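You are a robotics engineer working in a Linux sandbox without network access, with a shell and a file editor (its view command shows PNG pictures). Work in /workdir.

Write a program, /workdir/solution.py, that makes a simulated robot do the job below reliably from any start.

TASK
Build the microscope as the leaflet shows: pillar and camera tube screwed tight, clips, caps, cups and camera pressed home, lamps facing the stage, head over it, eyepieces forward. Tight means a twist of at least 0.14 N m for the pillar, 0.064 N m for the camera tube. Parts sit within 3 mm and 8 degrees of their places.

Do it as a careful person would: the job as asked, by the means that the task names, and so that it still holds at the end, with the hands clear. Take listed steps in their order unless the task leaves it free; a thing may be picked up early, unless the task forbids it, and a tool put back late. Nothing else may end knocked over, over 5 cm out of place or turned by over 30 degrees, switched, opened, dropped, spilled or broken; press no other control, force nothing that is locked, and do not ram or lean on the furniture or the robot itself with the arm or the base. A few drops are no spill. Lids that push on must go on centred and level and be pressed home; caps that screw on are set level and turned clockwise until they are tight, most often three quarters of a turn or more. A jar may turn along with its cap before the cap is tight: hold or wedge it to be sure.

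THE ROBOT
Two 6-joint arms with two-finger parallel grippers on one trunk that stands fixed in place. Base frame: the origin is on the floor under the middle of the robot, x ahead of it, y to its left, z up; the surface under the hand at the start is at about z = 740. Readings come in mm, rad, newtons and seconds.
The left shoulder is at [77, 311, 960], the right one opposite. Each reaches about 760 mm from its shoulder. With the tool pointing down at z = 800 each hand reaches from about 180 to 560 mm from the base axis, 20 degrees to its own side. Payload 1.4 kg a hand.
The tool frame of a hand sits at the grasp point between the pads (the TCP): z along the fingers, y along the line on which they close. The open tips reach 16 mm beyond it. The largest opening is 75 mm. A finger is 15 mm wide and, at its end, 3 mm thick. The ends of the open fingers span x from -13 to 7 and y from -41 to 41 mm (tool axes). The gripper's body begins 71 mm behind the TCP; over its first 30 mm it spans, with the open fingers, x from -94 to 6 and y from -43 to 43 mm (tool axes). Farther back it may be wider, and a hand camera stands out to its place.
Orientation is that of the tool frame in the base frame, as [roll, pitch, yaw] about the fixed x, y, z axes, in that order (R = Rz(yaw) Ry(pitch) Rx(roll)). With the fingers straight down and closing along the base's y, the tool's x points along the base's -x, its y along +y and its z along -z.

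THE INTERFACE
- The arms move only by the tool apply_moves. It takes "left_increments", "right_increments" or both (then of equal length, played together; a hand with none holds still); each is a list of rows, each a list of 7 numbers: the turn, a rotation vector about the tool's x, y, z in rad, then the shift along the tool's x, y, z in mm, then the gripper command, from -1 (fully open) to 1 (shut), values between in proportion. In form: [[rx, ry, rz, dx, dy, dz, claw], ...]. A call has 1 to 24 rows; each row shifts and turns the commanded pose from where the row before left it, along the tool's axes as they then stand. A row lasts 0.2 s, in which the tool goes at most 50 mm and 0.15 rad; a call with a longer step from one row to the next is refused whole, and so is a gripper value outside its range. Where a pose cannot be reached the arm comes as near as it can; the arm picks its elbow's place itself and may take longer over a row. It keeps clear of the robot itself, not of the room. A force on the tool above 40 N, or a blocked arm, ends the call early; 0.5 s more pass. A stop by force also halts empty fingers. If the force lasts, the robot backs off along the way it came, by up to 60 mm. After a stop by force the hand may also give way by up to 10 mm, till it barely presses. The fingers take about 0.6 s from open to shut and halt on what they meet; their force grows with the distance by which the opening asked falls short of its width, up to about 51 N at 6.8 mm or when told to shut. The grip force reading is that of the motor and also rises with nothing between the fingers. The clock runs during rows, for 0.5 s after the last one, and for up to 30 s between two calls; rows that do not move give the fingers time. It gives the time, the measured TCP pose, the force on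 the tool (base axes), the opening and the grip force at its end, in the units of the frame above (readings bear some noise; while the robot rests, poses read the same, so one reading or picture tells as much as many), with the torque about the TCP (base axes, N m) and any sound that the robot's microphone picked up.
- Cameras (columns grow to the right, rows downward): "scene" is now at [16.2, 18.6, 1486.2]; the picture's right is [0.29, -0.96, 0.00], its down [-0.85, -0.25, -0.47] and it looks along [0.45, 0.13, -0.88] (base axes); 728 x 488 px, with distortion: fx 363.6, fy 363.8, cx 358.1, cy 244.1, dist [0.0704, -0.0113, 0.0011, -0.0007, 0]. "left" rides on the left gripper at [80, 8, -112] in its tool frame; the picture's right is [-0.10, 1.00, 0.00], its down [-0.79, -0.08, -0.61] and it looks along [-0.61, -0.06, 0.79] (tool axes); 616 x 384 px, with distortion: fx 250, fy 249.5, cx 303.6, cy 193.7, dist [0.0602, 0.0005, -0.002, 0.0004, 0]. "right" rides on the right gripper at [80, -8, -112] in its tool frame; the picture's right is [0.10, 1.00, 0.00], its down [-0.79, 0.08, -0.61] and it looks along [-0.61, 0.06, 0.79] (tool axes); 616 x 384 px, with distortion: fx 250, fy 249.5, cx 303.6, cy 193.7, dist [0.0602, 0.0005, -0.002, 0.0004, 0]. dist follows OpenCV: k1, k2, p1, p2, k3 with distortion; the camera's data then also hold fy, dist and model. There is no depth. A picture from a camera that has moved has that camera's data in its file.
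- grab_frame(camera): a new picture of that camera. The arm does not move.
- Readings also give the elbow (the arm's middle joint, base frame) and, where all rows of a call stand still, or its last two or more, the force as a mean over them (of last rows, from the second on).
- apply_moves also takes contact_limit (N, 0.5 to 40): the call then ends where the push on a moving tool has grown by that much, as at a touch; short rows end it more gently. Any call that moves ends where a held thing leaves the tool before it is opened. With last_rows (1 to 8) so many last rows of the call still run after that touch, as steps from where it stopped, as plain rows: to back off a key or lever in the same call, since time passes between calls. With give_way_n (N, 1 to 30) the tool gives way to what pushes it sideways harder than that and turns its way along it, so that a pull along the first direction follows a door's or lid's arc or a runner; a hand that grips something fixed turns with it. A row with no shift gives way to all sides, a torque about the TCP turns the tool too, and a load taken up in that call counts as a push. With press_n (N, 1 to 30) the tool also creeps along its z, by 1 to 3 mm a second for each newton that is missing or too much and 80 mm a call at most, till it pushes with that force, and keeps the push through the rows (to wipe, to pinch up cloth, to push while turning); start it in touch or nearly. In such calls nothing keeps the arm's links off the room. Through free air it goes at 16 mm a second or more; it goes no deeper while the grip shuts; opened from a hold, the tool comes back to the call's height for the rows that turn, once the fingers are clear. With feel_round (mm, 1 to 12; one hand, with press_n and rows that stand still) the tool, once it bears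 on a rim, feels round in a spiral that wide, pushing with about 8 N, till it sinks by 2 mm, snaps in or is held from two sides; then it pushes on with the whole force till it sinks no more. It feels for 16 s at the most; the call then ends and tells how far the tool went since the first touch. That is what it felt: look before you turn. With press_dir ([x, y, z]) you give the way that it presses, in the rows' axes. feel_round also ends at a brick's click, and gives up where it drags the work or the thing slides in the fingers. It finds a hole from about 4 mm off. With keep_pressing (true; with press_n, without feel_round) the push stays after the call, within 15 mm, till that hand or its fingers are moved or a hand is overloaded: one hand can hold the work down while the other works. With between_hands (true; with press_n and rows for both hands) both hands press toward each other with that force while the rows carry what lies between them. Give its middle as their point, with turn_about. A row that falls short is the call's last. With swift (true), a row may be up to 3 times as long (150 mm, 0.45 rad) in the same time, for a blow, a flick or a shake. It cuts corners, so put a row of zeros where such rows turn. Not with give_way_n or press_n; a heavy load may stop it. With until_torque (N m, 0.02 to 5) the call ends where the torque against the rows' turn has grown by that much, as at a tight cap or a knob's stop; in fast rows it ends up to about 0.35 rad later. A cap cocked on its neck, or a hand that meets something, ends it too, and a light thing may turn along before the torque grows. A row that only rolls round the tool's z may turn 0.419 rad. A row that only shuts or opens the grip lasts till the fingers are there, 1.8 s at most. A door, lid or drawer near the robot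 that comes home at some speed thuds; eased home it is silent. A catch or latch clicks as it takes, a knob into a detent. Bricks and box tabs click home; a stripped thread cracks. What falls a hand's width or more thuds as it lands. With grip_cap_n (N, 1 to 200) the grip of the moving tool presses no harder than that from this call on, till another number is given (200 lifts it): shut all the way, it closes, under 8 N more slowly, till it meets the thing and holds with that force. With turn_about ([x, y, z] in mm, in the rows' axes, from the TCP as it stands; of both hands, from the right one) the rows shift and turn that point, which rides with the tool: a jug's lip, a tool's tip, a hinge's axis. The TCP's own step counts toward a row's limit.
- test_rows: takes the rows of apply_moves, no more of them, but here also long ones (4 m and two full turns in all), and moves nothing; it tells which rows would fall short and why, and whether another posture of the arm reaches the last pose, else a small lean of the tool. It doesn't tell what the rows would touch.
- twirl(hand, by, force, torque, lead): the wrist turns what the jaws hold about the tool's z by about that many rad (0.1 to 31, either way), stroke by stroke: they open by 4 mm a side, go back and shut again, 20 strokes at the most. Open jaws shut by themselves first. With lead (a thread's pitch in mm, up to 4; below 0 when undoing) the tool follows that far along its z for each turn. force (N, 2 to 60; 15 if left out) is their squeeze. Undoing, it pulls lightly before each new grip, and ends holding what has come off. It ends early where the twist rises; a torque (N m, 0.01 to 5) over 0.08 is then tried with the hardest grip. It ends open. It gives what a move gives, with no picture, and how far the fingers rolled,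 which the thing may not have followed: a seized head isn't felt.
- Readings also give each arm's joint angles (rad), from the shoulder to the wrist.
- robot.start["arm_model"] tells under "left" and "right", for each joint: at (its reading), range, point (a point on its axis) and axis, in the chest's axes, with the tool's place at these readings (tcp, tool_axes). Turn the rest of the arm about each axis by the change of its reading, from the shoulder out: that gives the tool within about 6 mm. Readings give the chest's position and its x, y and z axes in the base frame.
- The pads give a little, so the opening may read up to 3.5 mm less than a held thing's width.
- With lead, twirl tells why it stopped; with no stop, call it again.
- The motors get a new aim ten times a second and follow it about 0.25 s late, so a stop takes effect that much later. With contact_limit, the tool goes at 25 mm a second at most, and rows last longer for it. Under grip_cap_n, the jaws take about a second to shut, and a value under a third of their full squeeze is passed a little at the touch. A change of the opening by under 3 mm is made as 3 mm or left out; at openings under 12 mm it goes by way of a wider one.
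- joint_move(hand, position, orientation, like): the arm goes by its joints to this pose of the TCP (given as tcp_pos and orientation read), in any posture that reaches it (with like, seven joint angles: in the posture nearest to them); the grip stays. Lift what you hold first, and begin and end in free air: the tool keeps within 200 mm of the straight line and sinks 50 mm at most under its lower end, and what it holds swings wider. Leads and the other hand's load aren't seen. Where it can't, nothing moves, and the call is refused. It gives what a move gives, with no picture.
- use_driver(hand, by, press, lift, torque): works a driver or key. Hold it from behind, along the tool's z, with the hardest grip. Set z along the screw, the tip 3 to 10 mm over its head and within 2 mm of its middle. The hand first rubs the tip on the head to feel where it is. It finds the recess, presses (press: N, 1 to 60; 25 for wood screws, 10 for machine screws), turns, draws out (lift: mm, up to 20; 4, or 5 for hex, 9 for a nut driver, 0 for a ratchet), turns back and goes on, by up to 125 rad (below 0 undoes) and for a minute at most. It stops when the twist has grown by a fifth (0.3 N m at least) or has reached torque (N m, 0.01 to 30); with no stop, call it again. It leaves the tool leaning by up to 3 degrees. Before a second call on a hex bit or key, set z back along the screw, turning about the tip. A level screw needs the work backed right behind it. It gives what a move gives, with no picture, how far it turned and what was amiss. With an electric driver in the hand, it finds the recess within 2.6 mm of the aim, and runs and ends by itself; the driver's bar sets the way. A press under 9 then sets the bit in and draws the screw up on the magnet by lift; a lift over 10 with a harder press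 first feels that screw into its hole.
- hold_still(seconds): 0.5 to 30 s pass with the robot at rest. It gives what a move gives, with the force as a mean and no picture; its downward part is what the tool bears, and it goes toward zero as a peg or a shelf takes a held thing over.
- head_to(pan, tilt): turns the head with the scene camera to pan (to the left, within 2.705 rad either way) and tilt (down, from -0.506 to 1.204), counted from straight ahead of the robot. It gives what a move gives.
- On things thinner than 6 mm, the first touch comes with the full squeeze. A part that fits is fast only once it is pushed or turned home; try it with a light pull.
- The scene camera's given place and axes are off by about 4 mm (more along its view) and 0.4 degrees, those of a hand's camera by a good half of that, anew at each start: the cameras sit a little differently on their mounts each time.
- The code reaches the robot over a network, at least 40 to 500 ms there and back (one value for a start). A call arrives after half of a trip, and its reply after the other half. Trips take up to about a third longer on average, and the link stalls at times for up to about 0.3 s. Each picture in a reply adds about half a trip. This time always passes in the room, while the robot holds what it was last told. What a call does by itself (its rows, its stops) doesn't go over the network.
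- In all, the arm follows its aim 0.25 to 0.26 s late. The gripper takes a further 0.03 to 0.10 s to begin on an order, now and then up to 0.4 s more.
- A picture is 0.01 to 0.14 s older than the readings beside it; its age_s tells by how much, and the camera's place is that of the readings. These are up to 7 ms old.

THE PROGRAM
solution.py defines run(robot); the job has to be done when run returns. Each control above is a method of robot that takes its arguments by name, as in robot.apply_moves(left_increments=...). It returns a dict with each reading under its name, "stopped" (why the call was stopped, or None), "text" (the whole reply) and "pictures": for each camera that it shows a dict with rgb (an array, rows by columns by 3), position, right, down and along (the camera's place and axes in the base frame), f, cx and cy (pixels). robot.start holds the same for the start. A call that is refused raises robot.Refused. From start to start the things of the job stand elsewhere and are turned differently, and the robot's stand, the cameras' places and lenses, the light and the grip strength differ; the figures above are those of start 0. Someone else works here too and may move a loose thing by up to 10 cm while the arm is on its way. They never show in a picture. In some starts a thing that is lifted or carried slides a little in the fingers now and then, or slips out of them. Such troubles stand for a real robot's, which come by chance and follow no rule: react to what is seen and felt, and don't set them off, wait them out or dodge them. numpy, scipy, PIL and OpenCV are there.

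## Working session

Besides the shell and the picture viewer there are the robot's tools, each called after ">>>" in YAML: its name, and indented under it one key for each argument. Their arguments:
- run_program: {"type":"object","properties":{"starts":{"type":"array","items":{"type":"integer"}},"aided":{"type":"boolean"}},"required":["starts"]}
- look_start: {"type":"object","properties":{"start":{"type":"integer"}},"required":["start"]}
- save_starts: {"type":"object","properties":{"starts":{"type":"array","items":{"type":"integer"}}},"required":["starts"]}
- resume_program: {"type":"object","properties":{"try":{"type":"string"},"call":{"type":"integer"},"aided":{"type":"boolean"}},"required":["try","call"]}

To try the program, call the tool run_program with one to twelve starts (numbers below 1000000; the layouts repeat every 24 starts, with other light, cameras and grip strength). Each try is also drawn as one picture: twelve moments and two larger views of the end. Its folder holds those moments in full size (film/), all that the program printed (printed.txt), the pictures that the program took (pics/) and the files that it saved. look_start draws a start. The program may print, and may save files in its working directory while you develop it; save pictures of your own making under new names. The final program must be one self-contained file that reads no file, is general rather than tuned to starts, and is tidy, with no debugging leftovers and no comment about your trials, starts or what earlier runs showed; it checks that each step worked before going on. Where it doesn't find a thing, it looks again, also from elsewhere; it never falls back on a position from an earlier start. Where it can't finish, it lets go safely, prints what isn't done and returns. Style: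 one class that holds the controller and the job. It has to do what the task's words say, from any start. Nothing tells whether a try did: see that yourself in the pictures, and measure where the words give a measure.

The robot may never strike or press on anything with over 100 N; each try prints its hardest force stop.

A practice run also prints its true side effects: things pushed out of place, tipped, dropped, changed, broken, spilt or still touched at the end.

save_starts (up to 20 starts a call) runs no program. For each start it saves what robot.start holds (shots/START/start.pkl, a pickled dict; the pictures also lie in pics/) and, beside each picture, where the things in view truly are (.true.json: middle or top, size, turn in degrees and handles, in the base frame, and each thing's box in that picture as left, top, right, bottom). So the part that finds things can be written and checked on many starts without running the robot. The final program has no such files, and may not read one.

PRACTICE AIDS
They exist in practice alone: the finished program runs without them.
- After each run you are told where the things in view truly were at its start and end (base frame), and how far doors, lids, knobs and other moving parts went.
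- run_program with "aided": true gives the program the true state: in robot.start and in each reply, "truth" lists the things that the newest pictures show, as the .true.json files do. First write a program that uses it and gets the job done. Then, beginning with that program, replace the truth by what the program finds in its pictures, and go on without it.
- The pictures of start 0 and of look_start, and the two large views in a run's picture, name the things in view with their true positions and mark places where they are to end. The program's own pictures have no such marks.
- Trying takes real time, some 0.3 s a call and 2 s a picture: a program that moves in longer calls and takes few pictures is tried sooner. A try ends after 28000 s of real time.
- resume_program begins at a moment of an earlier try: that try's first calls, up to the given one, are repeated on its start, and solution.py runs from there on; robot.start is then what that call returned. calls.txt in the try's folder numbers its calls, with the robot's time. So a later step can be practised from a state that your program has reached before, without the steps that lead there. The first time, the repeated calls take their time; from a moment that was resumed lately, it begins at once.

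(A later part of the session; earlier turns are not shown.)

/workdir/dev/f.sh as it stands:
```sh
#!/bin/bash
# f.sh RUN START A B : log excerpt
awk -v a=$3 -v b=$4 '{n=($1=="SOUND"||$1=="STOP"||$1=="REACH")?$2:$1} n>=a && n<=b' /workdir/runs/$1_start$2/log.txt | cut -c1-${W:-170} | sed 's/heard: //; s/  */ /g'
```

```bash
cd /workdir; cat src/i_finder.py
```

```text
# ---------------------------------------------------------------- finding things

# For each material, against the mat: mean and deviation of the logs of brightness, redness and blueness.
TINTS = np.array([[(-0.05, 0, 0), (0.22, 0.025, 0.025)], [(0.25, 0.27, 0.09), (0.33, 0.035, 0.035)],
                  [(-1.08, 0.2, 0.12), (0.35, 0.08, 0.06)], [(-0.05, 0.2, 0.09), (0.45, 0.08, 0.05)],
                  [(-0.55, -0.23, 0.68), (0.35, 0.15, 0.17)], [(-0.5, 0.24, 0.17), (0.2, 0.025, 0.022)],
                  [(0.54, 0.28, 0), (0.2, 0.04, 0.05)]], np.float32)
MAINLY = {"base": [WHITE], "wide tray": [TRAY], "small tray": [TRAY], "head": [WHITE, BLACK], "arm": [WHITE], "pillar": [METAL],
          "camera": [BLUE], "filter": [BLUE], "lamp": [BLACK, METAL], "eyepiece": [BLACK, METAL], "tube": [BLACK, METAL],
          "clip": [METAL]}
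HOMES = {"plate": ("wide tray", (0, 0, 14)), "filter": ("wide tray", (-80, 0, 14)), "pillar": ("small tray", (0, 0, 4.5))}
LEVELS = (0, 4.5, 14, DECK)
CELLS = {"base": 7, "wide tray": 6, "small tray": 6, "head": 6, "arm": 5, "lamp": 3, "clip": 2.5}
LIES = {"head": [unit([way * x, y, z]) for x, y, z in ((0.95, -0.3, 0.11), (0.63, 0.5, 0.6), (0.44, -0.86, 0.26)) for way in (1, -1)]
        + [unit([0, -0.35, -0.94]), unit([0, 0.5, -0.87]), -Y],
        "arm": [X, -X, -Z, unit([0.92, -0.11, 0.37]), unit([-0.92, -0.11, 0.37])], "pillar": [X], "sleeve": [X], "camera": [-Z],
        "cap": [X], "tube": [-Z], "eyepiece": [-Z], "clip": [-Z]}


def tints(colours, green):
    return np.log((colours + 6) / (np.float32(green) + 6)) @ np.array([[0, 1, 0], [1, -1, -1], [0, 0, 1]], np.float32)


def likeness(tint, mean, scatter):
    """How well tints go with a material, in eighths of a log."""
    return (8 * np.log(np.exp(-0.5 * np.minimum(((tint - mean) / scatter) ** 2 @ np.ones(3, np.float32), 40)) / np.prod(scatter, -1) + 5)).astype(np.int8)


def greenish(colours):
    return (colours[..., 1] > 1.17 * colours[..., 0]) & (colours[..., 1] > 1.05 * colours[..., 2])


def find_mat(picture, camera):
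    """The mat's near right and far left corners, and whether it ends within the picture."""
    _, labels, sizes, _ = cv2.connectedComponentsWithStats(greenish(picture.smooth).astype(np.uint8))
    pixels = np.argwhere(labels == 1 + sizes[1:, 4].argmax())[::3, ::-1]
    rays = picture.rays(pixels) @ camera[:3, :3].T
    places = camera[:2, 3] + rays[:, :2] * (TABLE - camera[2, 3]) / rays[:, 2:]
    return np.percentile(places, [0.2, 99.8], axis=0), picture.contains(pixels, 2).all()


def find_leaflet(picture, camera, mat):
    """The leaflet's pose, by where its white rim borders on the mat."""
    green = greenish(picture.smooth)
    white = (picture.smooth.min(2) > np.median(picture.smooth[green, 1])) & ~green
    guesses = np.mgrid[mat[1, 0] - 290:mat[1, 0] - 160:4, mat[:, 1].mean() - 200:mat[:, 1].mean() + 200:6, -9:9.1:1.5].reshape(3, -1).T
    poses, merit = frames(np.column_stack([guesses[:, :2], 0 * guesses[:, 0] + TABLE]), spin(2, guesses[:, 2] * DEG)), 0
    for inward in (4, 9, -4, -9):
        rim = [(0, y, inward) for y in range(-210, 211, 30)] + [(0, way * (218 - inward), z) for z in range(10, 121, 22) for way in (1, -1)]
        pixels = picture.project(spread(inverse(camera) @ poses, rim @ rot(38 * DEG * Y).T))
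        merit += picture.sample(pixels, (white if inward > 0 else green).astype(np.float32)).mean(1)
    return poses[merit.argmax()]


class View:
    """A picture with the arms as they stood, to be set against what is known."""

    def __init__(self, belief, name, picture):
        self.name, self.picture, self.arms = name, picture, belief.arms()
        green = greenish(picture.smooth[::4, ::4])
        if green.sum() > 150 or name not in belief.greens:
            belief.greens[name] = np.median(picture.smooth[::4, ::4][green], 0) if green.any() else COLOURS[MAT]
        self.green = belief.greens[name]

    def prepare(self, belief):
        """Draws all that is known into the picture, freed of distortion."""
        picture = self.picture
        belief.recall(self.arms)
        self.camera = belief.camera(self.name, picture)[0]
        tint = tints(cv2.undistort(picture.smooth, picture.lens, picture.distortion), self.green)
        self.likes = np.stack([likeness(tint, *material) for material in TINTS])
        pixels = np.mgrid[0.5:picture.width:2, 0.5:picture.height:2].T
        self.rays = unit(np.dstack([pixels, np.ones(pixels.shape[:2])]) @ np.linalg.inv(picture.lens).T).astype(np.float32)
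        rays = self.rays @ self.camera[:3, :3].T
        self.depth = ((TABLE - 2 - self.camera[2, 3]) / np.minimum(rays[..., 2], -1e-3)).astype(np.float32)
        places = self.camera[:2, 3] + rays[..., :2] * self.depth[..., None]
        near, far = places - belief.mat[0], (places - belief.mat[1]).max(-1)
        known = (near[..., 0] > 6) & (near[..., 1] > -120) & (far < 250) & picture.contains(picture.project(self.rays), 3)
        self.material = np.where(known, MAT, NOTHING).astype(np.uint8)
        for shape, pose in belief.scene():
            self.draw(shape, pose)
        deck = np.abs(self.camera[2, 3] + rays[..., 2] * self.depth - TABLE - DECK) < 1
        for material, way, plain in ((TRAY, 1, self.material == TRAY), (WHITE, -1, (self.material == WHITE) & deck)):
            plain = cv2.resize(plain.astype(np.float32), tint.shape[1::-1], interpolation=cv2.INTER_NEAREST)
            if plain.sum() > 400:
                odd = way * (tint[..., 0] - np.median(tint[..., 0][plain > 0]))
                odd -= cv2.blur(plain * np.clip(odd, -0.25, 0.25), (61, 61)) / (cv2.blur(plain, (61, 61)) + 0.02)
                odd *= cv2.dilate(plain, np.ones((5, 5))) if material == WHITE else 1
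                self.likes[material] = np.maximum(self.likes[material] - 4 * np.clip(odd / 0.08, 0, 4) ** 2, 12)
        for beyond in (far, -near[..., 1]):
            samples = tint[::2, ::2][(beyond > 12) & (beyond < 80) & (self.material == MAT)]
            zone = cv2.resize((beyond > -10).astype(np.uint8), tint.shape[1::-1], interpolation=cv2.INTER_NEAREST).view(bool)
            likes = likeness(tint[zone], np.median(samples, 0), [0.3, 0.045, 0.05]) if len(samples) > 30 else 50
            self.likes[MAT][zone] = np.maximum(self.likes[MAT][zone], likes)

    def draw(self, shape, pose):
        seen = inverse(pose) @ self.camera
        for rows in np.array_split(np.arange(len(self.rays)), 8):
            depth, material = (v.reshape(len(rows), -1) for v in shape.cast(seen[:3, 3], self.rays[rows].reshape(-1, 3) @ seen[:3, :3].T))
            nearer = (depth < self.depth[rows]) & (self.material[rows] != HAND)
            self.depth[rows] = np.where(nearer, depth, self.depth[rows])
            self.material[rows] = np.where(nearer, material, self.material[rows])

    def gains(self, materials):
        """For each pixel: how much better these materials explain it than what is known, and how deep it is free."""
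        size, known = self.likes.shape[:0:-1], np.zeros(self.likes.shape[1:], np.int8)
        rise = cv2.morphologyEx(self.depth * (self.rays @ self.camera[2, :3]), cv2.MORPH_GRADIENT, np.ones((3, 3)))
        shaded = (self.material == WHITE) & (rise > 2 * self.depth / self.picture.lens[0, 0])
        for material, likes in enumerate(self.likes):
            near = cv2.dilate(((self.material == material) | (shaded & (material == METAL))).astype(np.uint8), np.ones((3, 3)))
            known = np.maximum(known, likes * cv2.resize(near, size, interpolation=cv2.INTER_NEAREST).view(np.int8))
        free = self.depth * self.rays[..., 2] * ~cv2.dilate((self.material >= HAND).astype(np.uint8), np.ones((5, 5))).view(bool)
        seam = cv2.resize(cv2.morphologyEx(self.material, cv2.MORPH_GRADIENT, np.ones((3, 3))), size, interpolation=cv2.INTER_NEAREST)
        gain = np.clip((self.likes[materials].max(0) - known) / np.float32(20), -1, np.where(seam, np.float32(0.2), np.float32(1)))
        return np.dstack([gain, cv2.resize(free, size, interpolation=cv2.INTER_NEAREST)])

    def sight(self, points):
        """For points of the room: where they are for the camera, their pixels, and whether nothing known hides them."""
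        inside = apply(inverse(self.camera), points)
        pixels = (inside @ self.picture.lens.T)[:, :2] / np.maximum(inside[:, 2:], 1)
        column, row = np.clip(pixels, 0, [self.picture.width - 1, self.picture.height - 1]).astype(int).T
        free = self.depth[row // 2, column // 2] > np.linalg.norm(inside, axis=1) - 6
        return inside, (row, column), self.picture.contains(pixels, 8) & free & (inside[:, 2] > 20)

    def sharpness(self, points):
        """Pixels to the millimetre at these points, as a mean; nothing where they are hidden."""
        inside, _, seen = self.sight(points)
        return np.mean(seen * np.minimum(self.picture.lens[0, 0] / np.linalg.norm(inside, axis=1), 1.3))

    def agreement(self, shape, pose):
        """How well the picture has the colours of a shape at a pose, from -1 to 1."""
        inner, eye = shape.middle + 0.92 * (shape.sparse - shape.middle), apply(inverse(pose), self.camera[:3, 3])
        material, (_, pixels, seen) = shape.cast(eye, unit(inner - eye))[1], self.sight(apply(pose, inner))
        seen &= material < len(TINTS)
        likes = self.likes[:, pixels[0][seen], pixels[1][seen]]
        likes[WHITE] = np.maximum(likes[WHITE], likes[METAL] - 15)
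        return np.clip((likes[material[seen], np.arange(seen.sum())] - 24) / 11, -1, 1).sum() / (seen.sum() + 5)


class Stencil:
    """One way for a kind of thing to lie: points that it fills, then points on the ground just round it, with weights."""

    def __init__(self, kind, up, cell, bonus):
        shape, random = SHAPES[kind], np.random.default_rng(0)
        self.pose, self.bonus = resting(kind, up) if kind in HANDLES else frame(TABLE * Z), bonus
        inside = random.uniform(shape.low, shape.high, (12000, 3))
        depth = -shape.distance(inside)
        core, inside = inside[depth.argmax()], inside[(depth > -0.4) & (depth < 1.5 * cell)]
        placed = apply(self.pose, np.vstack([inside[:400], shape.cloud]))[:, :2]
        ground = random.uniform(placed.min(0) - 3 * cell, placed.max(0) + 3 * cell, (900, 2))
        ground = ground[np.abs(cdist(ground, placed).min(1) - 1.9 * cell) < 0.5 * cell]
        ground = apply(inverse(self.pose), np.column_stack([ground, np.full(len(ground), TABLE + 1)]))
        ground = ground[shape.distance(ground) > cell][:50]
        self.points = np.vstack([core, inside[:99], ground])
        self.weights = np.append(np.full(100, 0.01), np.full(len(ground), -0.6 / len(ground)))
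        self.pose = shifted(self.pose, -apply(self.pose, core) * [1, 1, 0])

    @classmethod
    @functools.cache
    def of(cls, kind):
        usual = RESTS.get(kind, [Z]) + [Y] * (kind == "head")
        return [cls(kind, up, CELLS.get(kind, 3.5), 0.1 * (i < len(usual))) for i, up in enumerate(usual + LIES.get(kind, []))]


class Evidence:
    """How much all views speak for one kind of thing at each cell of the room over the mat."""

    def __init__(self, belief, views, kind):
        self.kind, self.cell, shape = kind, CELLS.get(kind, 3.5), SHAPES[kind]
        self.stencils, self.views = Stencil.of(kind), views
        top = max(apply(stencil.pose, stencil.points)[:, 2].max() for stencil in self.stencils) + 30 - TABLE
        self.low = np.append(belief.mat[0] - 30, TABLE)
        size = (np.append(belief.mat[1] - belief.mat[0] + 60, top) / self.cell).astype(int)
        total, weight = np.zeros((2, size[2], size[1], size[0]), np.float32)
        materials = MAINLY.get(kind, [BLACK])
        for view in views:
            gains, lens = view.gains(materials), view.picture.lens
            seen = lens @ (inverse(view.camera) @ frame(self.low, self.cell * np.eye(3)))[:3]
            level = (np.arange(size[1])[:, None] * seen[2, 1] + np.arange(size[0]) * seen[2, 0]).astype(np.float32)
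            for k in range(size[2]):
                plane = np.column_stack([seen[:, :2], seen[:, 3] + k * seen[:, 2]])
                layer, depth = cv2.warpPerspective(gains, plane, size[:2], flags=cv2.WARP_INVERSE_MAP), level + np.float32(plane[2, 2])
                counts = ((depth > 20) & (depth < layer[..., 1] + 3)) * np.float32(lens[0, 0]) / np.maximum(depth, 200)
                total[k] += counts * layer[..., 0]
                weight[k] += counts
        self.volume, self.barred = np.ascontiguousarray((total / (weight + 0.15)).T), np.zeros(size[:2], np.uint8)
        places = self.low + self.cell * np.mgrid[:size[0], :size[1], :1].reshape(3, -1).T
        eye, things = places.mean(0) + 1e5 * Z, belief.scene()[:len(KIT)]
        ground = [1e5 - cast(things, frame(eye), unit(part - eye))[0] for part in np.array_split(places, 16)]
        self.ground = cv2.dilate(np.concatenate(ground).reshape(size[:2]), np.ones((int(1.5 * shape.radius / self.cell) | 1,) * 2))

    def fill(self, stencil, poses):
        """How well a stencil goes with the evidence at each of these poses."""
        cells = (spread(poses, stencil.points) - self.low) / self.cell
        found = map_coordinates(self.volume, np.moveaxis(cells, -1, 0), order=1, mode="nearest")
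        return found @ stencil.weights + np.minimum(cells[..., :100, 2].min(-1) * self.cell + 1, 0) / 10

    def guesses(self, count, near):
        """The stencils and poses, flat on some level and near a place if one is given, that go best with the evidence."""
        found, shape, strides, allowed = [], SHAPES[self.kind], np.array(self.volume.strides) // 4, self.barred == 0
        if near is not None:
            allowed &= np.linalg.norm(np.indices(allowed.shape).T * self.cell + (self.low - near)[:2], axis=2).T < 70
        for stencil in self.stencils:
            turns = 1 if self.kind in ROUND and abs(stencil.pose[2, 2]) > 0.7 else int(np.clip(shape.radius * 4 / self.cell, 24, 90))
            for level in LEVELS if self.kind in HANDLES else (0,):
                pose = shifted(stencil.pose, level * Z)
                layer = self.volume[..., round((apply(pose, stencil.points[0])[2] - TABLE) / self.cell)]
                layer = layer + 0.5 * cv2.dilate(np.ascontiguousarray(layer), np.ones((int(2 * shape.radius / self.cell) | 1,) * 2))
                layer = np.where(allowed & ((self.ground > level - 1) | (level == 0)), layer, -1).ravel()
                spots = np.argpartition(-layer, 3000)[:3000]
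                spots = spots[layer[spots] > 0.25]
                for yaw in np.arange(turns if len(spots) else 0) * 2 * math.pi / turns:
                    there = frame(axes=spin(2, yaw)) @ pose
                    offsets = ((apply(there, stencil.points) - TABLE * Z) / self.cell).round().astype(int) @ strides
                    merit = self.volume.take(spots[:, None] * strides[1] + offsets, mode="clip") @ stencil.weights + stencil.bonus
                    for i in np.argsort(-merit)[:2 + 300 // turns]:
                        place = self.low[:2] + self.cell * np.array(divmod(spots[i], self.volume.shape[1]))
                        found.append((merit[i], stencil, shifted(there, np.append(place, 0))))
        return self.distinct(found, count)

    def coloured(self, guess):
        """A guess at the head with its merit amended by the colours, since it has much the same outline in many poses."""
        (merit, stencil, pose), shape = guess, SHAPES[self.kind]
        if self.kind == "head":
            sharp = np.array([view.sharpness(apply(pose, shape.sparse[::4])) for view in self.views])
            best = np.argsort(sharp)[-5:]
            merit += 0.8 * (sharp[best] @ [self.views[i].agreement(shape, pose) for i in best] / (sharp[best].sum() + 0.05) - 0.7)
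        return merit, stencil, pose

    def bar(self, point):
        """Leaves what lies round a point out of later guesses."""
        cell = ((point - self.low)[1::-1] / self.cell).astype(int).tolist()
        cv2.circle(self.barred, cell, int(0.8 * SHAPES[self.kind].radius / self.cell), 1, -1)

    def distinct(self, guesses, count):
        """The best of these guesses (merit, stencil, pose) that differ from each other."""
        guesses, shape, chosen = sorted(guesses, key=lambda guess: -guess[0])[:2000], SHAPES[self.kind], []
        marks = np.array([shape.low * Z, shape.high * Z]) if self.kind in ROUND else self.stencils[0].points[:16]
        marks, left = spread(np.array([pose for _, _, pose in guesses]).reshape(-1, 4, 4), marks), np.ones(len(guesses), bool)
        while left.any() and len(chosen) < count:
            chosen.append(guesses[left.argmax()])
            left &= np.linalg.norm(marks - marks[left.argmax()], axis=2).mean(1) > 3 + 0.2 * shape.radius
        return chosen

    def uneven(self, pose):
        """Whether anything lies near enough to a thing at this pose to prop it up."""
        cell = np.clip((apply(pose, SHAPES[self.kind].middle) - self.low)[:2] / self.cell, 0, np.array(self.ground.shape) - 1).astype(int)
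        return self.ground[tuple(cell)] > 2

    def climb(self, stencil, pose, free, pace=1.0):
        """The pose near this one that goes best with the evidence; it may tilt and rise only if it is free to."""
        random, shape = np.random.default_rng(0), SHAPES[self.kind]
        scale = pace * self.cell * np.array([1, 1, free, *np.array([1.5 * free, 1.5 * free, 1.5]) / shape.radius])
        for share in (1, 1, 1, 0.7, 0.5, 0.35):
            steps, middle = random.standard_normal((100, 6)) * scale * share, apply(pose, shape.middle)
            steps[0] = 0
            poses = frames(middle + steps[:, :3], Rotation.from_rotvec(steps[:, 3:]).as_matrix()) @ frame(-middle) @ pose
            fills = self.fill(stencil, poses)
            pose = poses[fills.argmax()]
        return fills.max() + stencil.bonus - 0.1 * free, stencil, pose


def reversed_(tray):
    """A tray's pose with its ends exchanged, which leaves its outline as it is."""
    return tray.pose @ frame(2 * tray.shape.middle * [1, 1, 0], spin(2, math.pi))


def trials(belief, evidence, rounds, last):
    """The poses that are worth a close fit, each with its merit so far and whether it is free to tilt.

    A first round keeps near the thing's last place, if it has one. Each round leaves out the places of those before it."""
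    for tray in belief.of(HOMES[evidence.kind][0]) if evidence.kind in HOMES else ():
        for pose in () if tray.lost else (tray.pose, reversed_(tray)):
            fill, _, pose = evidence.climb(evidence.stencils[0], pose @ frame(HOMES[evidence.kind][1]), False, 0.5)
            yield fill + 0.5, pose, False
    for count, near in [(12, last)] * (last is not None and rounds > 1) + [(5, None)] + [(3, None)] * (rounds - 1):
        guesses = evidence.distinct(map(evidence.coloured, evidence.guesses(90, near)), 3 * count + 1)
        for free in (False, True) if evidence.kind in HANDLES else (False,):
            climbed = [evidence.climb(stencil, pose, free) for _, stencil, pose in guesses if not free or evidence.uneven(pose)]
            for fill, stencil, pose in evidence.distinct(map(evidence.coloured, climbed), count - free):
                evidence.bar(apply(pose, stencil.points[0]))
                yield fill, pose, free


def find(belief, views, thing, least):
    """Places a lost thing where the views speak most for it and its edges fit, if that has the least merit asked for."""
    evidence, start, results = Evidence(belief, views, thing.kind), belief.state(), []
    for fill, pose, free in trials(belief, evidence, 1 if least > 1 or thing.shape.radius > 60 else 2 if least > 0.9 else 5, thing.last):
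        if len(results) > 8 and max(result[0] for result in results) > 1.15:
            break
        if any(0.5 * fill + 0.88 < result[0] for result in results):
            continue
        belief.restore(start)
        turn = 1.5 * evidence.cell / thing.shape.radius / DEG
        belief.place(thing, pose, doubt(3, turn + 2) if free else doubt((3, 3, 0.5), (1, 1, turn)) if thing.kind in HANDLES
                     else doubt((4, 4, 0.05), (0.02, 0.02, turn)))
        sharp = np.array([view.sharpness(apply(pose, evidence.stencils[0].points[:100])) for view in views])
        found = counted = 0
        for i in np.argsort(-sharp)[:6]:
            if sharp[i] > 0.1 and (counted < 1.5 or found > 0.3 * counted):
                belief.recall(views[i].arms)
                share = belief.observe(views[i].name, views[i].picture, thing, least=0.3)
                found, counted = (found + sharp[i] * share, counted + sharp[i]) if share is not None else (found, counted)
        share = found / (counted + 0.05)
        results.append((share + 0.5 * fill, share, counted, apply(pose, thing.shape.middle), belief.state()))
    results.sort(key=lambda result: -result[0])
    merit, share, counted, _, state = results[0] if results else (0, 0, 0, None, start)
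    belief.restore(state if merit > least and share > (0.45 if thing.kind == "clip" else 0.33) else start)
    belief.recall(start[3])
    thing.clues, thing.sure = [result[3] for result in results], merit > 1.1 and counted > 2.2
    for view in () if thing.lost else views:
        view.draw(thing.shape, thing.pose)
    for tray in belief.of(HOMES[thing.kind][0]) if thing.kind in HOMES and not thing.lost else ():
        if np.linalg.norm(apply(reversed_(tray), HOMES[thing.kind][1]) - thing.pose[:3, 3]) < 20:
            belief.place(tray, reversed_(tray), doubt((2, 2, 0.05), (0.02, 0.02, 0.7)))
    return merit


def lacks(belief, name, picture, thing):
    """Whether a picture has the colours of what lies behind a thing rather than the thing's own."""
    scene, camera, index = belief.scene(), belief.camera(name, picture)[0], belief.things.index(thing)
    inside = apply(inverse(camera) @ scene[index][1], Stencil.of(thing.kind)[0].points[:100])
    pixels, (_, material, owner) = picture.project(inside), cast(scene, camera, unit(inside))
    behind = cast(scene[:index] + scene[index + 1:], camera, unit(inside))[1]
    seen = (owner == index) & picture.contains(pixels, 3) & (inside[:, 2] > 20) & (behind < HAND) & (behind != material)
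    if seen.sum() < 30:
        return False
    tint = tints(picture.sample(pixels[None, seen])[0], belief.greens[name])
    own, other = (likeness(tint, *TINTS[which[seen]].swapaxes(0, 1)) for which in (material, behind))
    return np.mean(other > own + 8) > 0.6


def darkness(belief, name, picture, clip, socket):
    """How many times darker than the deck round it a picture shows the socket at this pose, were a clip not there.
    It is 0 where other things hide the socket."""
    scene, camera = belief.scene(), belief.camera(name, picture)[0]
    del scene[belief.things.index(clip)]
    spots = apply(inverse(camera) @ socket, np.vstack([radius * spin(2, YAWS[::6]) @ X for radius in (1, 2.2, 7.5)]))
    pixels = picture.project(spots)
    seen = (cast(scene, camera, unit(spots))[0] > np.linalg.norm(spots, axis=1) - 3) & picture.contains(pixels, 3) & (spots[:, 2] > 20)
    grey = picture.sample(pixels[None]).mean(-1).ravel()
    return np.quantile(grey[60:], 0.15) / (np.quantile(grey[:60], 0.8) + 5) if seen.mean() > 0.95 else 0.0


POST, YAWS = Shape(rod((0, 0, 0), (0, 0, 14.2), 5.8, METAL)), np.arange(-90, 90) * 2 * DEG


def blade_merits(belief, name, picture, clip):
    """How plainly a picture shows the two edges of a seated clip's blade at each of YAWS.

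    Only those stretches count that lie against one plain face of the stage."""
    scene, camera = belief.scene(), belief.camera(name, picture)[0]
    scene[belief.things.index(clip)] = POST, belief.pose(clip)
    stage = inverse(camera) @ belief.pose(clip.holder)
    level = stage @ frame(clip.pose[:3, 3] + 3.2 * Z)
    grid = apply(level, np.mgrid[-45:46:1.5, -45:46:1.5, :1].reshape(3, -1).T)
    depth, material, _ = cast(scene, camera, unit(grid))
    flat = np.abs(apply(inverse(stage), unit(grid) * depth[:, None])[:, 2] - DECK) < 2.8
    material = np.where(flat & picture.contains(picture.project(grid), 2), material, -1).reshape(61, 61)
    plain = (minimum_filter(material, 3) == maximum_filter(material, 3)) & (material >= 0)
    spots = np.mgrid[-8:-38:-1, -6.5:6.6:0.5, :1].reshape(3, -1).T[:, [1, 0, 2]] @ spin(2, YAWS).swapaxes(1, 2)
    grey = picture.sample(picture.project(apply(level, spots))).mean(-1).reshape(len(YAWS), 30, 27)
    plain = plain[tuple(np.rint(spots[..., :2] / 1.5 + 30).astype(int).transpose(2, 0, 1))].reshape(grey.shape)
    slopes = (grey[..., 3:] - grey[..., :-3]) / (0.05 * (grey[..., 3:] + grey[..., :-3]) + 6)
    slopes = np.abs(uniform_filter1d(slopes, 5, axis=1))
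    edges = np.clip((np.array([slopes[..., 3:7].max(-1), slopes[..., -7:-3].max(-1)]) - 0.15) / 0.6, 0, 1) - 0.2
    seen = np.array([plain[..., 5:8].all(-1), plain[..., -8:-5].all(-1)])
    return (edges * seen).sum((0, 2)) / 4 + (edges.min(0) * seen.all(0)).sum(1) / 2
```

```bash
cd /workdir; cat src/l_seeing.py
```

```text
    # ------------------------------------------------------------ looking

    def shoot(self, name):
        self.view = View(self.belief, name, Picture(self.robot.grab_frame(camera=name)["pictures"][name]))

    def look(self, name, *first, but=None):
        """Takes a picture and fits all that it shows: the base, these things, the rest. Gives each thing's share of found edges."""
        belief, held, shares = self.belief, self.belief.held(name), {}
        self.shoot(name)
        belief.distrust("scene", 0.06 * (name == "scene"))
        for finger in (0, 1) if name in SIDE and not held else ():
            self.fit(finger)
        if held in first:
            self.check_grip(held, [self.view])
        rest = sorted(belief.things, key=lambda thing: ("tray" in thing.kind, -thing.shape.radius))
        for thing in dict.fromkeys([*belief.of("base"), *first, *rest]):
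            shares[thing] = None if thing is but or thing.kind == "leaflet" or belief.pose(thing)[2, 3] < 0 else self.fit(thing)
            if shares[thing] is not None and shares[thing] < 0.4 and self.recapture(thing):
                shares[thing] = self.fit(thing)
        return shares

    def fit(self, thing, extra=None, view=None):
        view, squashed = view or self.view, thing in self.belief.of("cup") and self.belief.width.get(thing.holder, 75) < 30
        return None if squashed else self.belief.observe(view.name, view.picture, thing, extra=extra)

    def support(self, things, views, extra):
        """How many edges of these things the views show, if each may be off by a step of that covariance; and of how many."""
        fits = [fit for thing in things for view in views if (fit := self.fit(thing, extra, view))]
        return sum(count for _, count, _ in fits), sum(count / max(share, 0.01) for share, count, _ in fits)

    def recapture(self, thing):
        """Looks further afield for one of the big things when the last picture does not show it where it was."""
        belief, view, before = self.belief, self.view, thing.pose
        if thing.seat and thing.kind in ("arm", "head"):
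            return view.name in SIDE and self.retrace(thing)
        if thing.kind in HANDLES:
            return False
        found = self.refit(thing, [(doubt((n, n, 0), (0, 0, 0.4 * n)) + doubt(2, 0.5), 0.2 + n / 300) for n in (10, 35)])
        moved = np.linalg.norm(thing.pose[:3, 3] - before[:3, 3]) > 20
        if thing.kind != "base":
            return found
        belief.distrust(view.name)
        if view.name in SIDE:
            self.look("scene")
            self.view = view
        elif not found and (self.fit(thing) or 0) < 0.3 and lacks(belief, view.name, view.picture, thing):
            self.lose(thing)
        if moved or thing.lost:
            raise Trouble("the base has been moved")
        return True

    def refit(self, thing, guesses, views=None, enough=1.0, least=0.55):
        """Moves a thing to where the last picture or these views show it, if one of these guesses at how far it may have
        moved (a covariance, and by how much more of its edges have to be found) leads to a better fit.
        It stays where enough of its edges are found as it is, and the better fit has to find the least share
        or, for a held thing, many more of them."""
        belief, pose, views, best = self.belief, thing.pose, views or [self.view], (0,)
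        found, sought = self.support([thing], views, doubt(0, 0))
        for (wide, gain), view in itertools.product(guesses if found < enough * sought else (), views):
            fit = self.fit(thing, wide, view)
            if fit:
                belief.loosen(thing, doubt(0, 0), fit[2])
                count, total = self.support([thing], views, wide / 100)
                thing.pose, share = pose, count / max(total, 1)
                plain = share > least or (thing.holder in SIDE and share > max(found / sought + 0.17, 0.42) and count > found + 35)
                if plain and share - gain > max(found / sought, best[0]) and count > 0.3 * thing.shape.radius:
                    best = share - gain, wide, fit[2]
        if best[0]:
            self.note("MOVED", thing.kind, found / sought, best[0], best[2])
            belief.loosen(thing, best[1] / 2, best[2])
        return best[0] > 0

    def retrace(self, part, yaws=np.arange(-8, 9) * 9 * DEG):
        """Turns a seated part by the one of these angles at which the last picture shows it, with what it bears,
        clearly better than as it is; a head may also have swung with its arm. Tells whether there is such an angle."""
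        bearer, merits = part.holder, []
        poses, swings = (part.pose, bearer.pose), np.array([-11, -7, -3.5, 3.5, 7, 11]) * DEG if part.kind == "head" else ()
        turns = [(0, 0), *((abs(turn) * turn, turn) for turn in swings), *((yaw, 0) for yaw in yaws)]
        for turn in turns:
            part.pose, bearer.pose = map(about_z, poses, turn)
            borne = [thing for thing in self.belief.things if thing.holder is part]
            found, sought = np.add(self.support([part], [self.view], doubt(1 + 0.5 * bool(turn[1]), (0.3, 0.3, 4))),
                                   self.support(borne, [self.view], doubt(1 + 0.05 * part.shape.radius, (0.3, 0.3, 4))))
            merits.append(found / (sought + 0.2 * part.shape.radius))
            if merits[0] > 0.6:
                break
        (part.pose, bearer.pose), best = poses, np.argmax(merits)
        self.note("retrace", part.kind, merits[0], merits[best], np.degrees(turns[best]))
        if merits[best] > max(merits[0] + 0.12, 0.5):
            self.unsettle(part, 5, turns[best][0])
            self.unsettle(bearer, 1, turns[best][1])
        elif merits[0] > 0.45:
            self.unsettle(part, 4)
        return merits[best] > 0.5

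    def bearing(self, part):
        """Finds which way a seated clip or lamp faces, trying all round. Tells whether the last picture shows that:
        it has to look down on the part."""
        if angle(self.belief.pose(part)[:3, 3] - self.view.picture.read[:3, 3], -Z) > 65 * DEG:
            return False
        turn = self.blade_turn(part) if part.kind == "clip" else self.lamp_turn(part)
        if turn is not None:
            self.unsettle(part, 2 if part.kind == "clip" else 4, turn)
        return turn is not None

    def blade_turn(self, clip):
        merits = blade_merits(self.belief, self.view.name, self.view.picture, clip)
        turns = wrap(YAWS - self.yaw(clip, clip.seat))
        best = np.argmax(merits + (3 + 5 * clip.sure) * np.exp(-(turns / (8 * DEG)) ** 2))
        near = wrap(YAWS - YAWS[best])
        weights = np.maximum(merits - 0.6 * merits[best], 0) * (np.abs(near) < 9 * DEG)
        self.note("blade", merits[np.abs(turns).argmin()], merits[best], YAWS[best] / DEG, turns[best] / DEG, self.spy_on(clip))
        return turns[best] + near @ weights / weights.sum() if merits[best] > 7.5 else None

    def lamp_turn(self, lamp):
        pose, turns, merits = lamp.pose, np.arange(40) * 9 * DEG, []
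        for turn in turns:
            lamp.pose = about_z(pose, turn)
            found, sought = self.support([lamp], [self.view], doubt(0.7, (1, 1, 4)))
            merits.append(1.7 * found - 0.7 * sought)
        lamp.pose, best = pose, np.argmax(merits)
        self.note("bearing", merits[0], merits[best], turns[best] / DEG)
        return turns[best] * (merits[best] > merits[0] + 5) if merits[best] > 14 else None

    def check_grip(self, part, views):
        """Follows a held part if these views show that it has slid or turned between the pads."""
        belief, small = self.belief, part.shape.radius < 45
        belief.loosen(part, belief.in_grip(part, (0.2, 0.05, 0.2), (0.25, 0.25 + 1.5 * (part.kind == "clip"), 0.25), 1))
        self.refit(part, [(belief.in_grip(part, (shift, 0.2, shift), (0.5, turn + 4 * small, 0.5), roll), gain)
                          for shift, turn, roll, gain in ((0.7, 6, 12, 0.07), (2, 4, 4, 0.1), (6, 12, 12, 0.15))],
                   views, 1 if part.kind in ("clip", "lamp") else 0.6, 0.68 if part.kind == "clip" and len(views) > 1 else 0.55)

    def review(self, hand, *targets, wide=True):
        """Checks before a close move that the loose things still lie where they lay."""
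        belief = self.belief
        for name in ("scene", hand) if wide else (hand,):
            shares = self.look(name, *targets * (name == hand))
            self.note("review", name, [shares[thing] for thing in targets])
            for thing, share in shares.items():
                close = name == hand and thing in targets
                if thing.holder is not None or thing.kind == "base" or share is None or share > (0.5 if close else 0.35):
                    continue
                beside = name == hand and thing.kind in HANDLES and np.linalg.norm((belief.pose(targets[0]) - thing.pose)[:3, 3]) < 90
                if (close or beside) and self.refit(thing, [(doubt((6, 6, 0.5), (2, 2, 12)), 0.2), (doubt(6, 12), 0.25)]):
                    self.fit(thing)
                elif (close and share < 0.27 and len(belief.failed) < 3) or lacks(belief, name, self.view.picture, thing):
                    self.lose(thing)
                    if not belief.held(hand) or thing.shape.radius > 45:
                        raise Trouble(f"the {thing.kind} has been moved")
        return shares[targets[0]]

    def lose(self, thing):
        """From now on a thing has to be looked for, first where it was last."""
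        thing.last = apply(self.belief.pose(thing), thing.shape.middle) * [1, 1, 0] + TABLE * Z
        thing.clues = [thing.last]
        self.belief.place(thing, NOWHERE)

    def vantage(self, hand, targets, distance, rises=(35, 90), avoid=(), dark=False):
        """Brings a hand's camera to where it sees some points from about this far, across the lines of sight to avoid,
        and if need be against something dark.

        Gives its line of sight, or None if there is no such place."""
        belief, count, targets = self.belief, 6000, np.reshape(targets, (-1, 3))
        space, random = Space(belief, hand), self.random
        far, rise = distance * random.uniform(0.8, 1.9, count), random.uniform(*rises, count) * DEG
        sight = spin(2, random.uniform(-math.pi, math.pi, count)) @ spin(1, math.pi / 2 + rise)
        axes = sight @ spin(2, random.uniform(-math.pi, math.pi, count)) @ spin(1, random.uniform(9, 27, count) * DEG)
        eyes = targets.mean(0) - far[:, None] * sight[..., 2]
        postures = space.postures(frames(eyes - axes @ [80, 0, -112], axes))
        merit = -np.abs(np.log(far / distance)) * 3 - 0.15 * np.linalg.norm(postures - belief.posture(hand), axis=1)
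        merit -= 2 * np.maximum(1.1 - postures[:, 2], 0)
        if len(avoid):
            merit -= 2.5 * ((sight[..., 2] @ np.transpose(avoid)) ** 2).max(1)
        order = np.argsort(-merit)
        order = order[space.slack(postures[order]) > 0.12]
        if len(order):
            order = order[np.minimum(*space.clearance(postures[order], belief.width[hand], self.load(hand))) > 22]
        scene = [solid for solid in belief.scene(OTHER[hand]) if solid[0].distance(apply(inverse(solid[1]), targets)).min() > 3]
        for i in order[:60]:
            depths, materials, _ = cast(scene, frame(eyes[i]), unit(targets - eyes[i]))
            blocked = depths < np.linalg.norm(targets - eyes[i], axis=1) - 8
            merit[i] -= 4 * np.mean(blocked | dark & np.isin(materials, (WHITE, METAL, CREAM, NOTHING)))
        for i in sorted(order[:60], key=lambda i: -merit[i])[:5]:
            if self.route(hand, postures[i]):
                self.travel(hand, postures[i])
                return sight[i, :, 2]
        return None

    def tour(self, views, spots, distance):
        """Adds a view of each hand's spots to the views, from a side that they do not yet show it from."""
        belief = self.belief
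        belief.floor = TABLE + max([0] + [thing.shape.high[2] - thing.shape.low[2] + 10 for thing in belief.things if thing.lost])
        try:
            for hand in SIDE:
                for spot in spots[hand]:
                    sights = [spot - view.picture.read[:3, 3] for view in views]
                    known = [unit(sight) for sight in sights if np.linalg.norm(sight) < 1.5 * distance]
                    if self.vantage(hand, spot, distance, (45, 90), known) is not None:
                        self.look(hand)
                        views.append(self.view)
                self.park(hand)
        finally:
            belief.floor = TABLE

    def sweep(self, views, things, *merits):
        """Places those of these things that are lost, the plainest first."""
        belief, arms = self.belief, self.belief.arms()
        for least in merits:
            lost = [thing for thing in things if thing.lost]
            for view in views if lost else ():
                view.prepare(belief)
            belief.recall(arms)
            for thing in lost:
                merit = find(belief, views, thing, least)
                self.note("find", thing.kind, least, merit, not thing.lost, thing.sure)

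    def search(self, everywhere):
        """Looks for the lost things, from afar near their last places or everywhere, then closely where it is in doubt."""
        belief, lost = self.belief, [thing for thing in self.belief.things if thing.lost]
        for hand in SIDE:
            self.park(hand)
        self.look("scene")
        views, base = [self.view], belief.of("base")[0]
        self.sweep(views, belief.of("base", "wide tray", "small tray"), 0.6)
        spots = self.shared([clue for thing in lost for clue in thing.clues[:1] * 3])
        (near, right), (_, left) = belief.mat
        for hand, edge in (("left", left - 150), ("right", right + 150)) if everywhere else ():
            middle = np.append(belief.mat.mean(0), TABLE) if base.lost else base.pose[:3, 3]
            inner = (edge + middle[1]) / 2 + 45 * SIDE[hand]
            grid = [(near + 370, inner), (near + 370, edge), (near + 110, edge), (near + 110, inner)]
            spots[hand] = [middle, middle + 30 * unit([-2, SIDE[hand], 0]), *(np.append(spot, TABLE) for spot in grid),
                           middle - 150 * X, middle]
        self.tour(views, spots, 280)
        self.look("scene")
        views[0] = self.view
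        if everywhere:
            belief.mat = find_mat(self.view.picture, belief.camera("scene", self.view.picture)[0])[0]
        self.sweep(views, lost, 1.15, 0.95, 0.75)
        doubtful = [thing for thing in lost if thing.kind in HANDLES and (thing.lost or not thing.sure or thing.kind in ("clip", "lamp"))]
        self.tour(views, self.shared([clue for thing in doubtful for clue in thing.clues[:1 + thing.lost] * 2]), 150)
        for thing in doubtful:
            belief.place(thing, NOWHERE)
        self.sweep(views, lost, 1.15, 0.95, 0.75)

    @staticmethod
    def shared(spots):
        """Shares spots out to the hands on whose side they lie."""
        return {hand: [spot for spot in spots if SIDE[hand] * spot[1] >= 0] for hand in SIDE}

    def survey(self):
        """Parks the arms and finds the mat and the leaflet."""
        belief = self.belief
        for hand in SIDE:
            self.follow(hand, [PARK])
        for _ in range(3):
            self.look("scene")
            picture = self.view.picture
            belief.mat, whole = find_mat(picture, picture.read)
            if whole:
                break
            sight = np.append(belief.mat.mean(0), TABLE) - picture.read[:3, 3]
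            self.take(self.robot.head_to(pan=math.atan2(sight[1], sight[0]), tilt=min(angle(sight, Z) - math.pi / 2, 1.2)))
        belief.place(belief.of("leaflet")[0], find_leaflet(picture, picture.read, belief.mat))
```

```bash
cd /workdir; cat dev/show.py; dev/f.sh 045 180 0 130 | head -150; ls runs/045_start180; ls runs/045_start180/seen | head -50
```

```text
"show.py RUN call[:kind] ... -> tmp/m.png (crops round the kind, or whole)"
import sys,os,glob,pickle,importlib.util
from lib import *
import lib; sys.modules['prog']=lib
def undump(f):
    u=pickle.Unpickler(open(f,'rb')); u.persistent_load=lambda k:SHAPES[k]; return u.load()
def seen(run,n):
    name,rgb,K,D,read,B=undump(f'{run}/seen/{n}.pkl'); p=Picture(dict(rgb=rgb,f=K[0,0],fy=K[1,1],cx=K[0,2],cy=K[1,2],dist=D,position=read[:3,3],right=read[:3,0],down=read[:3,1],along=read[:3,2])); return name,p,B
def rundir(a): return sorted(glob.glob('/workdir/runs/*'))[-1] if a=='-' else glob.glob('/workdir/runs/*'+a)[-1]
if __name__=='__main__':
    run=rundir(sys.argv[1]); ims=[]; S=int(os.environ.get('S',330))
    for a in sys.argv[2:]:
        n,_,k=a.partition(':'); name,p,B=seen(run,n); C=B.camera(name,p)[0]; sc=B.scene(); raw=k.endswith('!'); k=k.rstrip('!'); z=1
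        if '*' in k: k,z=k.split('*'); z=float(z)
        if k:
            ts=[t for t in B.things if t.kind==k]; c=apply(B.pose(name),np.zeros(3)) if name in SIDE else C[:3,3]; t=min(ts,key=lambda t:np.linalg.norm(B.pose(t)[:3,3]-c))
            m=apply(inverse(C)@B.pose(t),t.shape.middle); u=p.project(m); r=z*(t.shape.radius+14)*p.lens[0,0]/m[2]; box=(u[0]-r,u[1]-r,u[0]+r,u[1]+r)
            im=overlay(p,C,sc,[] if raw else range(len(B.things)),zoom=S/2/r,box=box,flip=name!='scene')
        else: im=overlay(p,C,sc,[] if raw else range(len(B.things)),zoom=1,flip=name!='scene')
        cv2.putText(im,n,(3,14),0,0.5,(0,255,255),1); ims.append(im)
    mont(ims,'/workdir/tmp/m.png',min(len(ims),int(os.environ.get('C',4))))
3 SEARCH True (base wide tray small tray head arm pillar sleeve camera plate filter tube eyepiece eyepiece cup cup cap lamp lamp clip clip)
4 find base 0.60 1.21 True False
4 find wide tray 0.60 1.24 True False
4 find small tray 0.60 1.14 True False
33 MOVED small tray 0.35 0.46 [2.3 -7.2 -0.3|-0.1 0.1 -0.2]
44 find head 1.15 0.95 False False
44 find arm 1.15 0.48 False False
44 find pillar 1.15 1.37 True True
44 find sleeve 1.15 0.58 False False
44 find camera 1.15 1.19 True True
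44 find plate 1.15 1.01 False False
44 find filter 1.15 1.22 True False
44 find tube 1.15 0.95 False False
44 find eyepiece 1.15 1.16 True True
44 find eyepiece 1.15 1.02 False False
44 find cup 1.15 1.20 True False
44 find cup 1.15 1.10 False True
44 find cap 1.15 1.02 False False
44 find lamp 1.15 1.03 False False
44 find lamp 1.15 1.03 False False
44 find clip 1.15 0.68 False False
44 find clip 1.15 0.68 False False
44 find head 0.95 0.97 True False
44 find arm 0.95 0.40 False False
44 find sleeve 0.95 0.66 False False
44 find plate 0.95 1.17 True False
44 find tube 0.95 1.33 True False
44 find eyepiece 0.95 1.18 True False
44 find cup 0.95 1.15 True True
44 find cap 0.95 1.39 True True
44 find lamp 0.95 1.03 True False
44 find lamp 0.95 0.53 False False
44 find clip 0.95 0.68 False False
44 find clip 0.95 0.68 False False
44 find arm 0.75 0.32 False False
44 find sleeve 0.75 1.01 True False
44 find lamp 0.75 0.53 False False
44 find clip 0.75 0.84 True False
44 find clip 0.75 0.68 False False
109 find head 1.15 1.11 False True
109 find arm 1.15 0.56 False False
109 find sleeve 1.15 0.56 False False
109 find plate 1.15 0.98 False False
109 find filter 1.15 1.20 True True
109 find tube 1.15 1.28 True True
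109 find eyepiece 1.15 1.24 True True
109 find cup 1.15 1.25 True True
109 find lamp 1.15 0.53 False False
109 find lamp 1.15 0.53 False False
109 find clip 1.15 0.49 False False
109 find clip 1.15 0.49 False False
109 find head 0.95 1.09 True False
109 find arm 0.95 0.37 False False
109 find sleeve 0.95 0.64 False False
109 find plate 0.95 0.96 True False
109 find lamp 0.95 0.54 False False
109 find lamp 0.95 0.54 False False
109 find clip 0.95 0.64 False False
109 find clip 0.95 0.64 False False
109 find arm 0.75 0.36 False False
109 find sleeve 0.75 0.84 True False
109 find lamp 0.75 0.86 True False
109 find lamp 0.75 0.53 False False
109 find clip 0.75 0.65 False False
109 find clip 0.75 0.65 False False
109 SEARCHED (arm LOST cup[216. 33. -0.] lamp LOST clip LOST clip LOST) MB 328
109 == SAVED search clock 264 cpu 128 real 535
109 SEARCH True (arm lamp clip clip)
__pycache__
calls.txt
film
film.png
joints.txt
log.txt
pics
printed.txt
prog.py
seen
solution.py
state_1049.pkl
state_109.pkl
state_1113.pkl
state_1178.pkl
state_1240.pkl
state_1315.pkl
state_1385.pkl
state_1457.pkl
state_1522.pkl
state_1659.pkl
state_1730.pkl
state_187.pkl
state_241.pkl
state_327.pkl
state_382.pkl
state_484.pkl
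state_555.pkl
state_625.pkl
state_699.pkl
state_766.pkl
state_851.pkl
state_915.pkl
state_986.pkl
truth.pkl
10.pkl
1001.pkl
1003.pkl
1006.pkl
1008.pkl
101.pkl
1013.pkl
1015.pkl
1017.pkl
1019.pkl
1021.pkl
1023.pkl
1025.pkl
1027.pkl
103.pkl
1031.pkl
1034.pkl
1038.pkl
1040.pkl
1043.pkl
1045.pkl
1047.pkl
105.pkl
1050.pkl
1053.pkl
1055.pkl
1057.pkl
1059.pkl
1062.pkl
1064.pkl
1066.pkl
1069.pkl
107.pkl
1074.pkl
1076.pkl
1078.pkl
1080.pkl
1082.pkl
1084.pkl
1086.pkl
1089.pkl
1092.pkl
1094.pkl
1097.pkl
1099.pkl
110.pkl
1101.pkl
1105.pkl
1107.pkl
1109.pkl
```

```bash
cd /workdir/dev; ls ../runs/045_start180/seen | sort -n | head -60 | tr '\n' ' '; S=500 C=3 python show.py 045_start180 4 8 10 12 15 17 44 2>&1 | tail -3
```

```text
3.pkl 4.pkl 8.pkl 10.pkl 12.pkl 14.pkl 16.pkl 18.pkl 20.pkl 22.pkl 27.pkl 29.pkl 31.pkl 33.pkl 35.pkl 37.pkl 39.pkl 41.pkl 44.pkl 46.pkl 48.pkl 51.pkl 53.pkl 55.pkl 57.pkl 59.pkl 61.pkl 63.pkl 65.pkl 67.pkl 69.pkl 71.pkl 73.pkl 75.pkl 78.pkl 79.pkl 81.pkl 83.pkl 85.pkl 87.pkl 90.pkl 93.pkl 95.pkl 97.pkl 99.pkl 101.pkl 103.pkl 105.pkl 107.pkl 110.pkl 112.pkl 115.pkl 117.pkl 119.pkl 121.pkl 123.pkl 126.pkl 128.pkl 133.pkl 135.pkl     u=pickle.Unpickler(open(f,'rb')); u.persistent_load=lambda k:SHAPES[k]; return u.load()
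                       ~~~~^^^^^^^^
FileNotFoundError: [Errno 2] No such file or directory: '/workdir/runs/045_start180/seen/15.pkl'
```

```bash
cd /workdir/dev; S=500 C=3 python show.py 045_start180 4 8 10 12 14 16 18 20 44 2>&1 | tail -3
```

```text
(no output)
```

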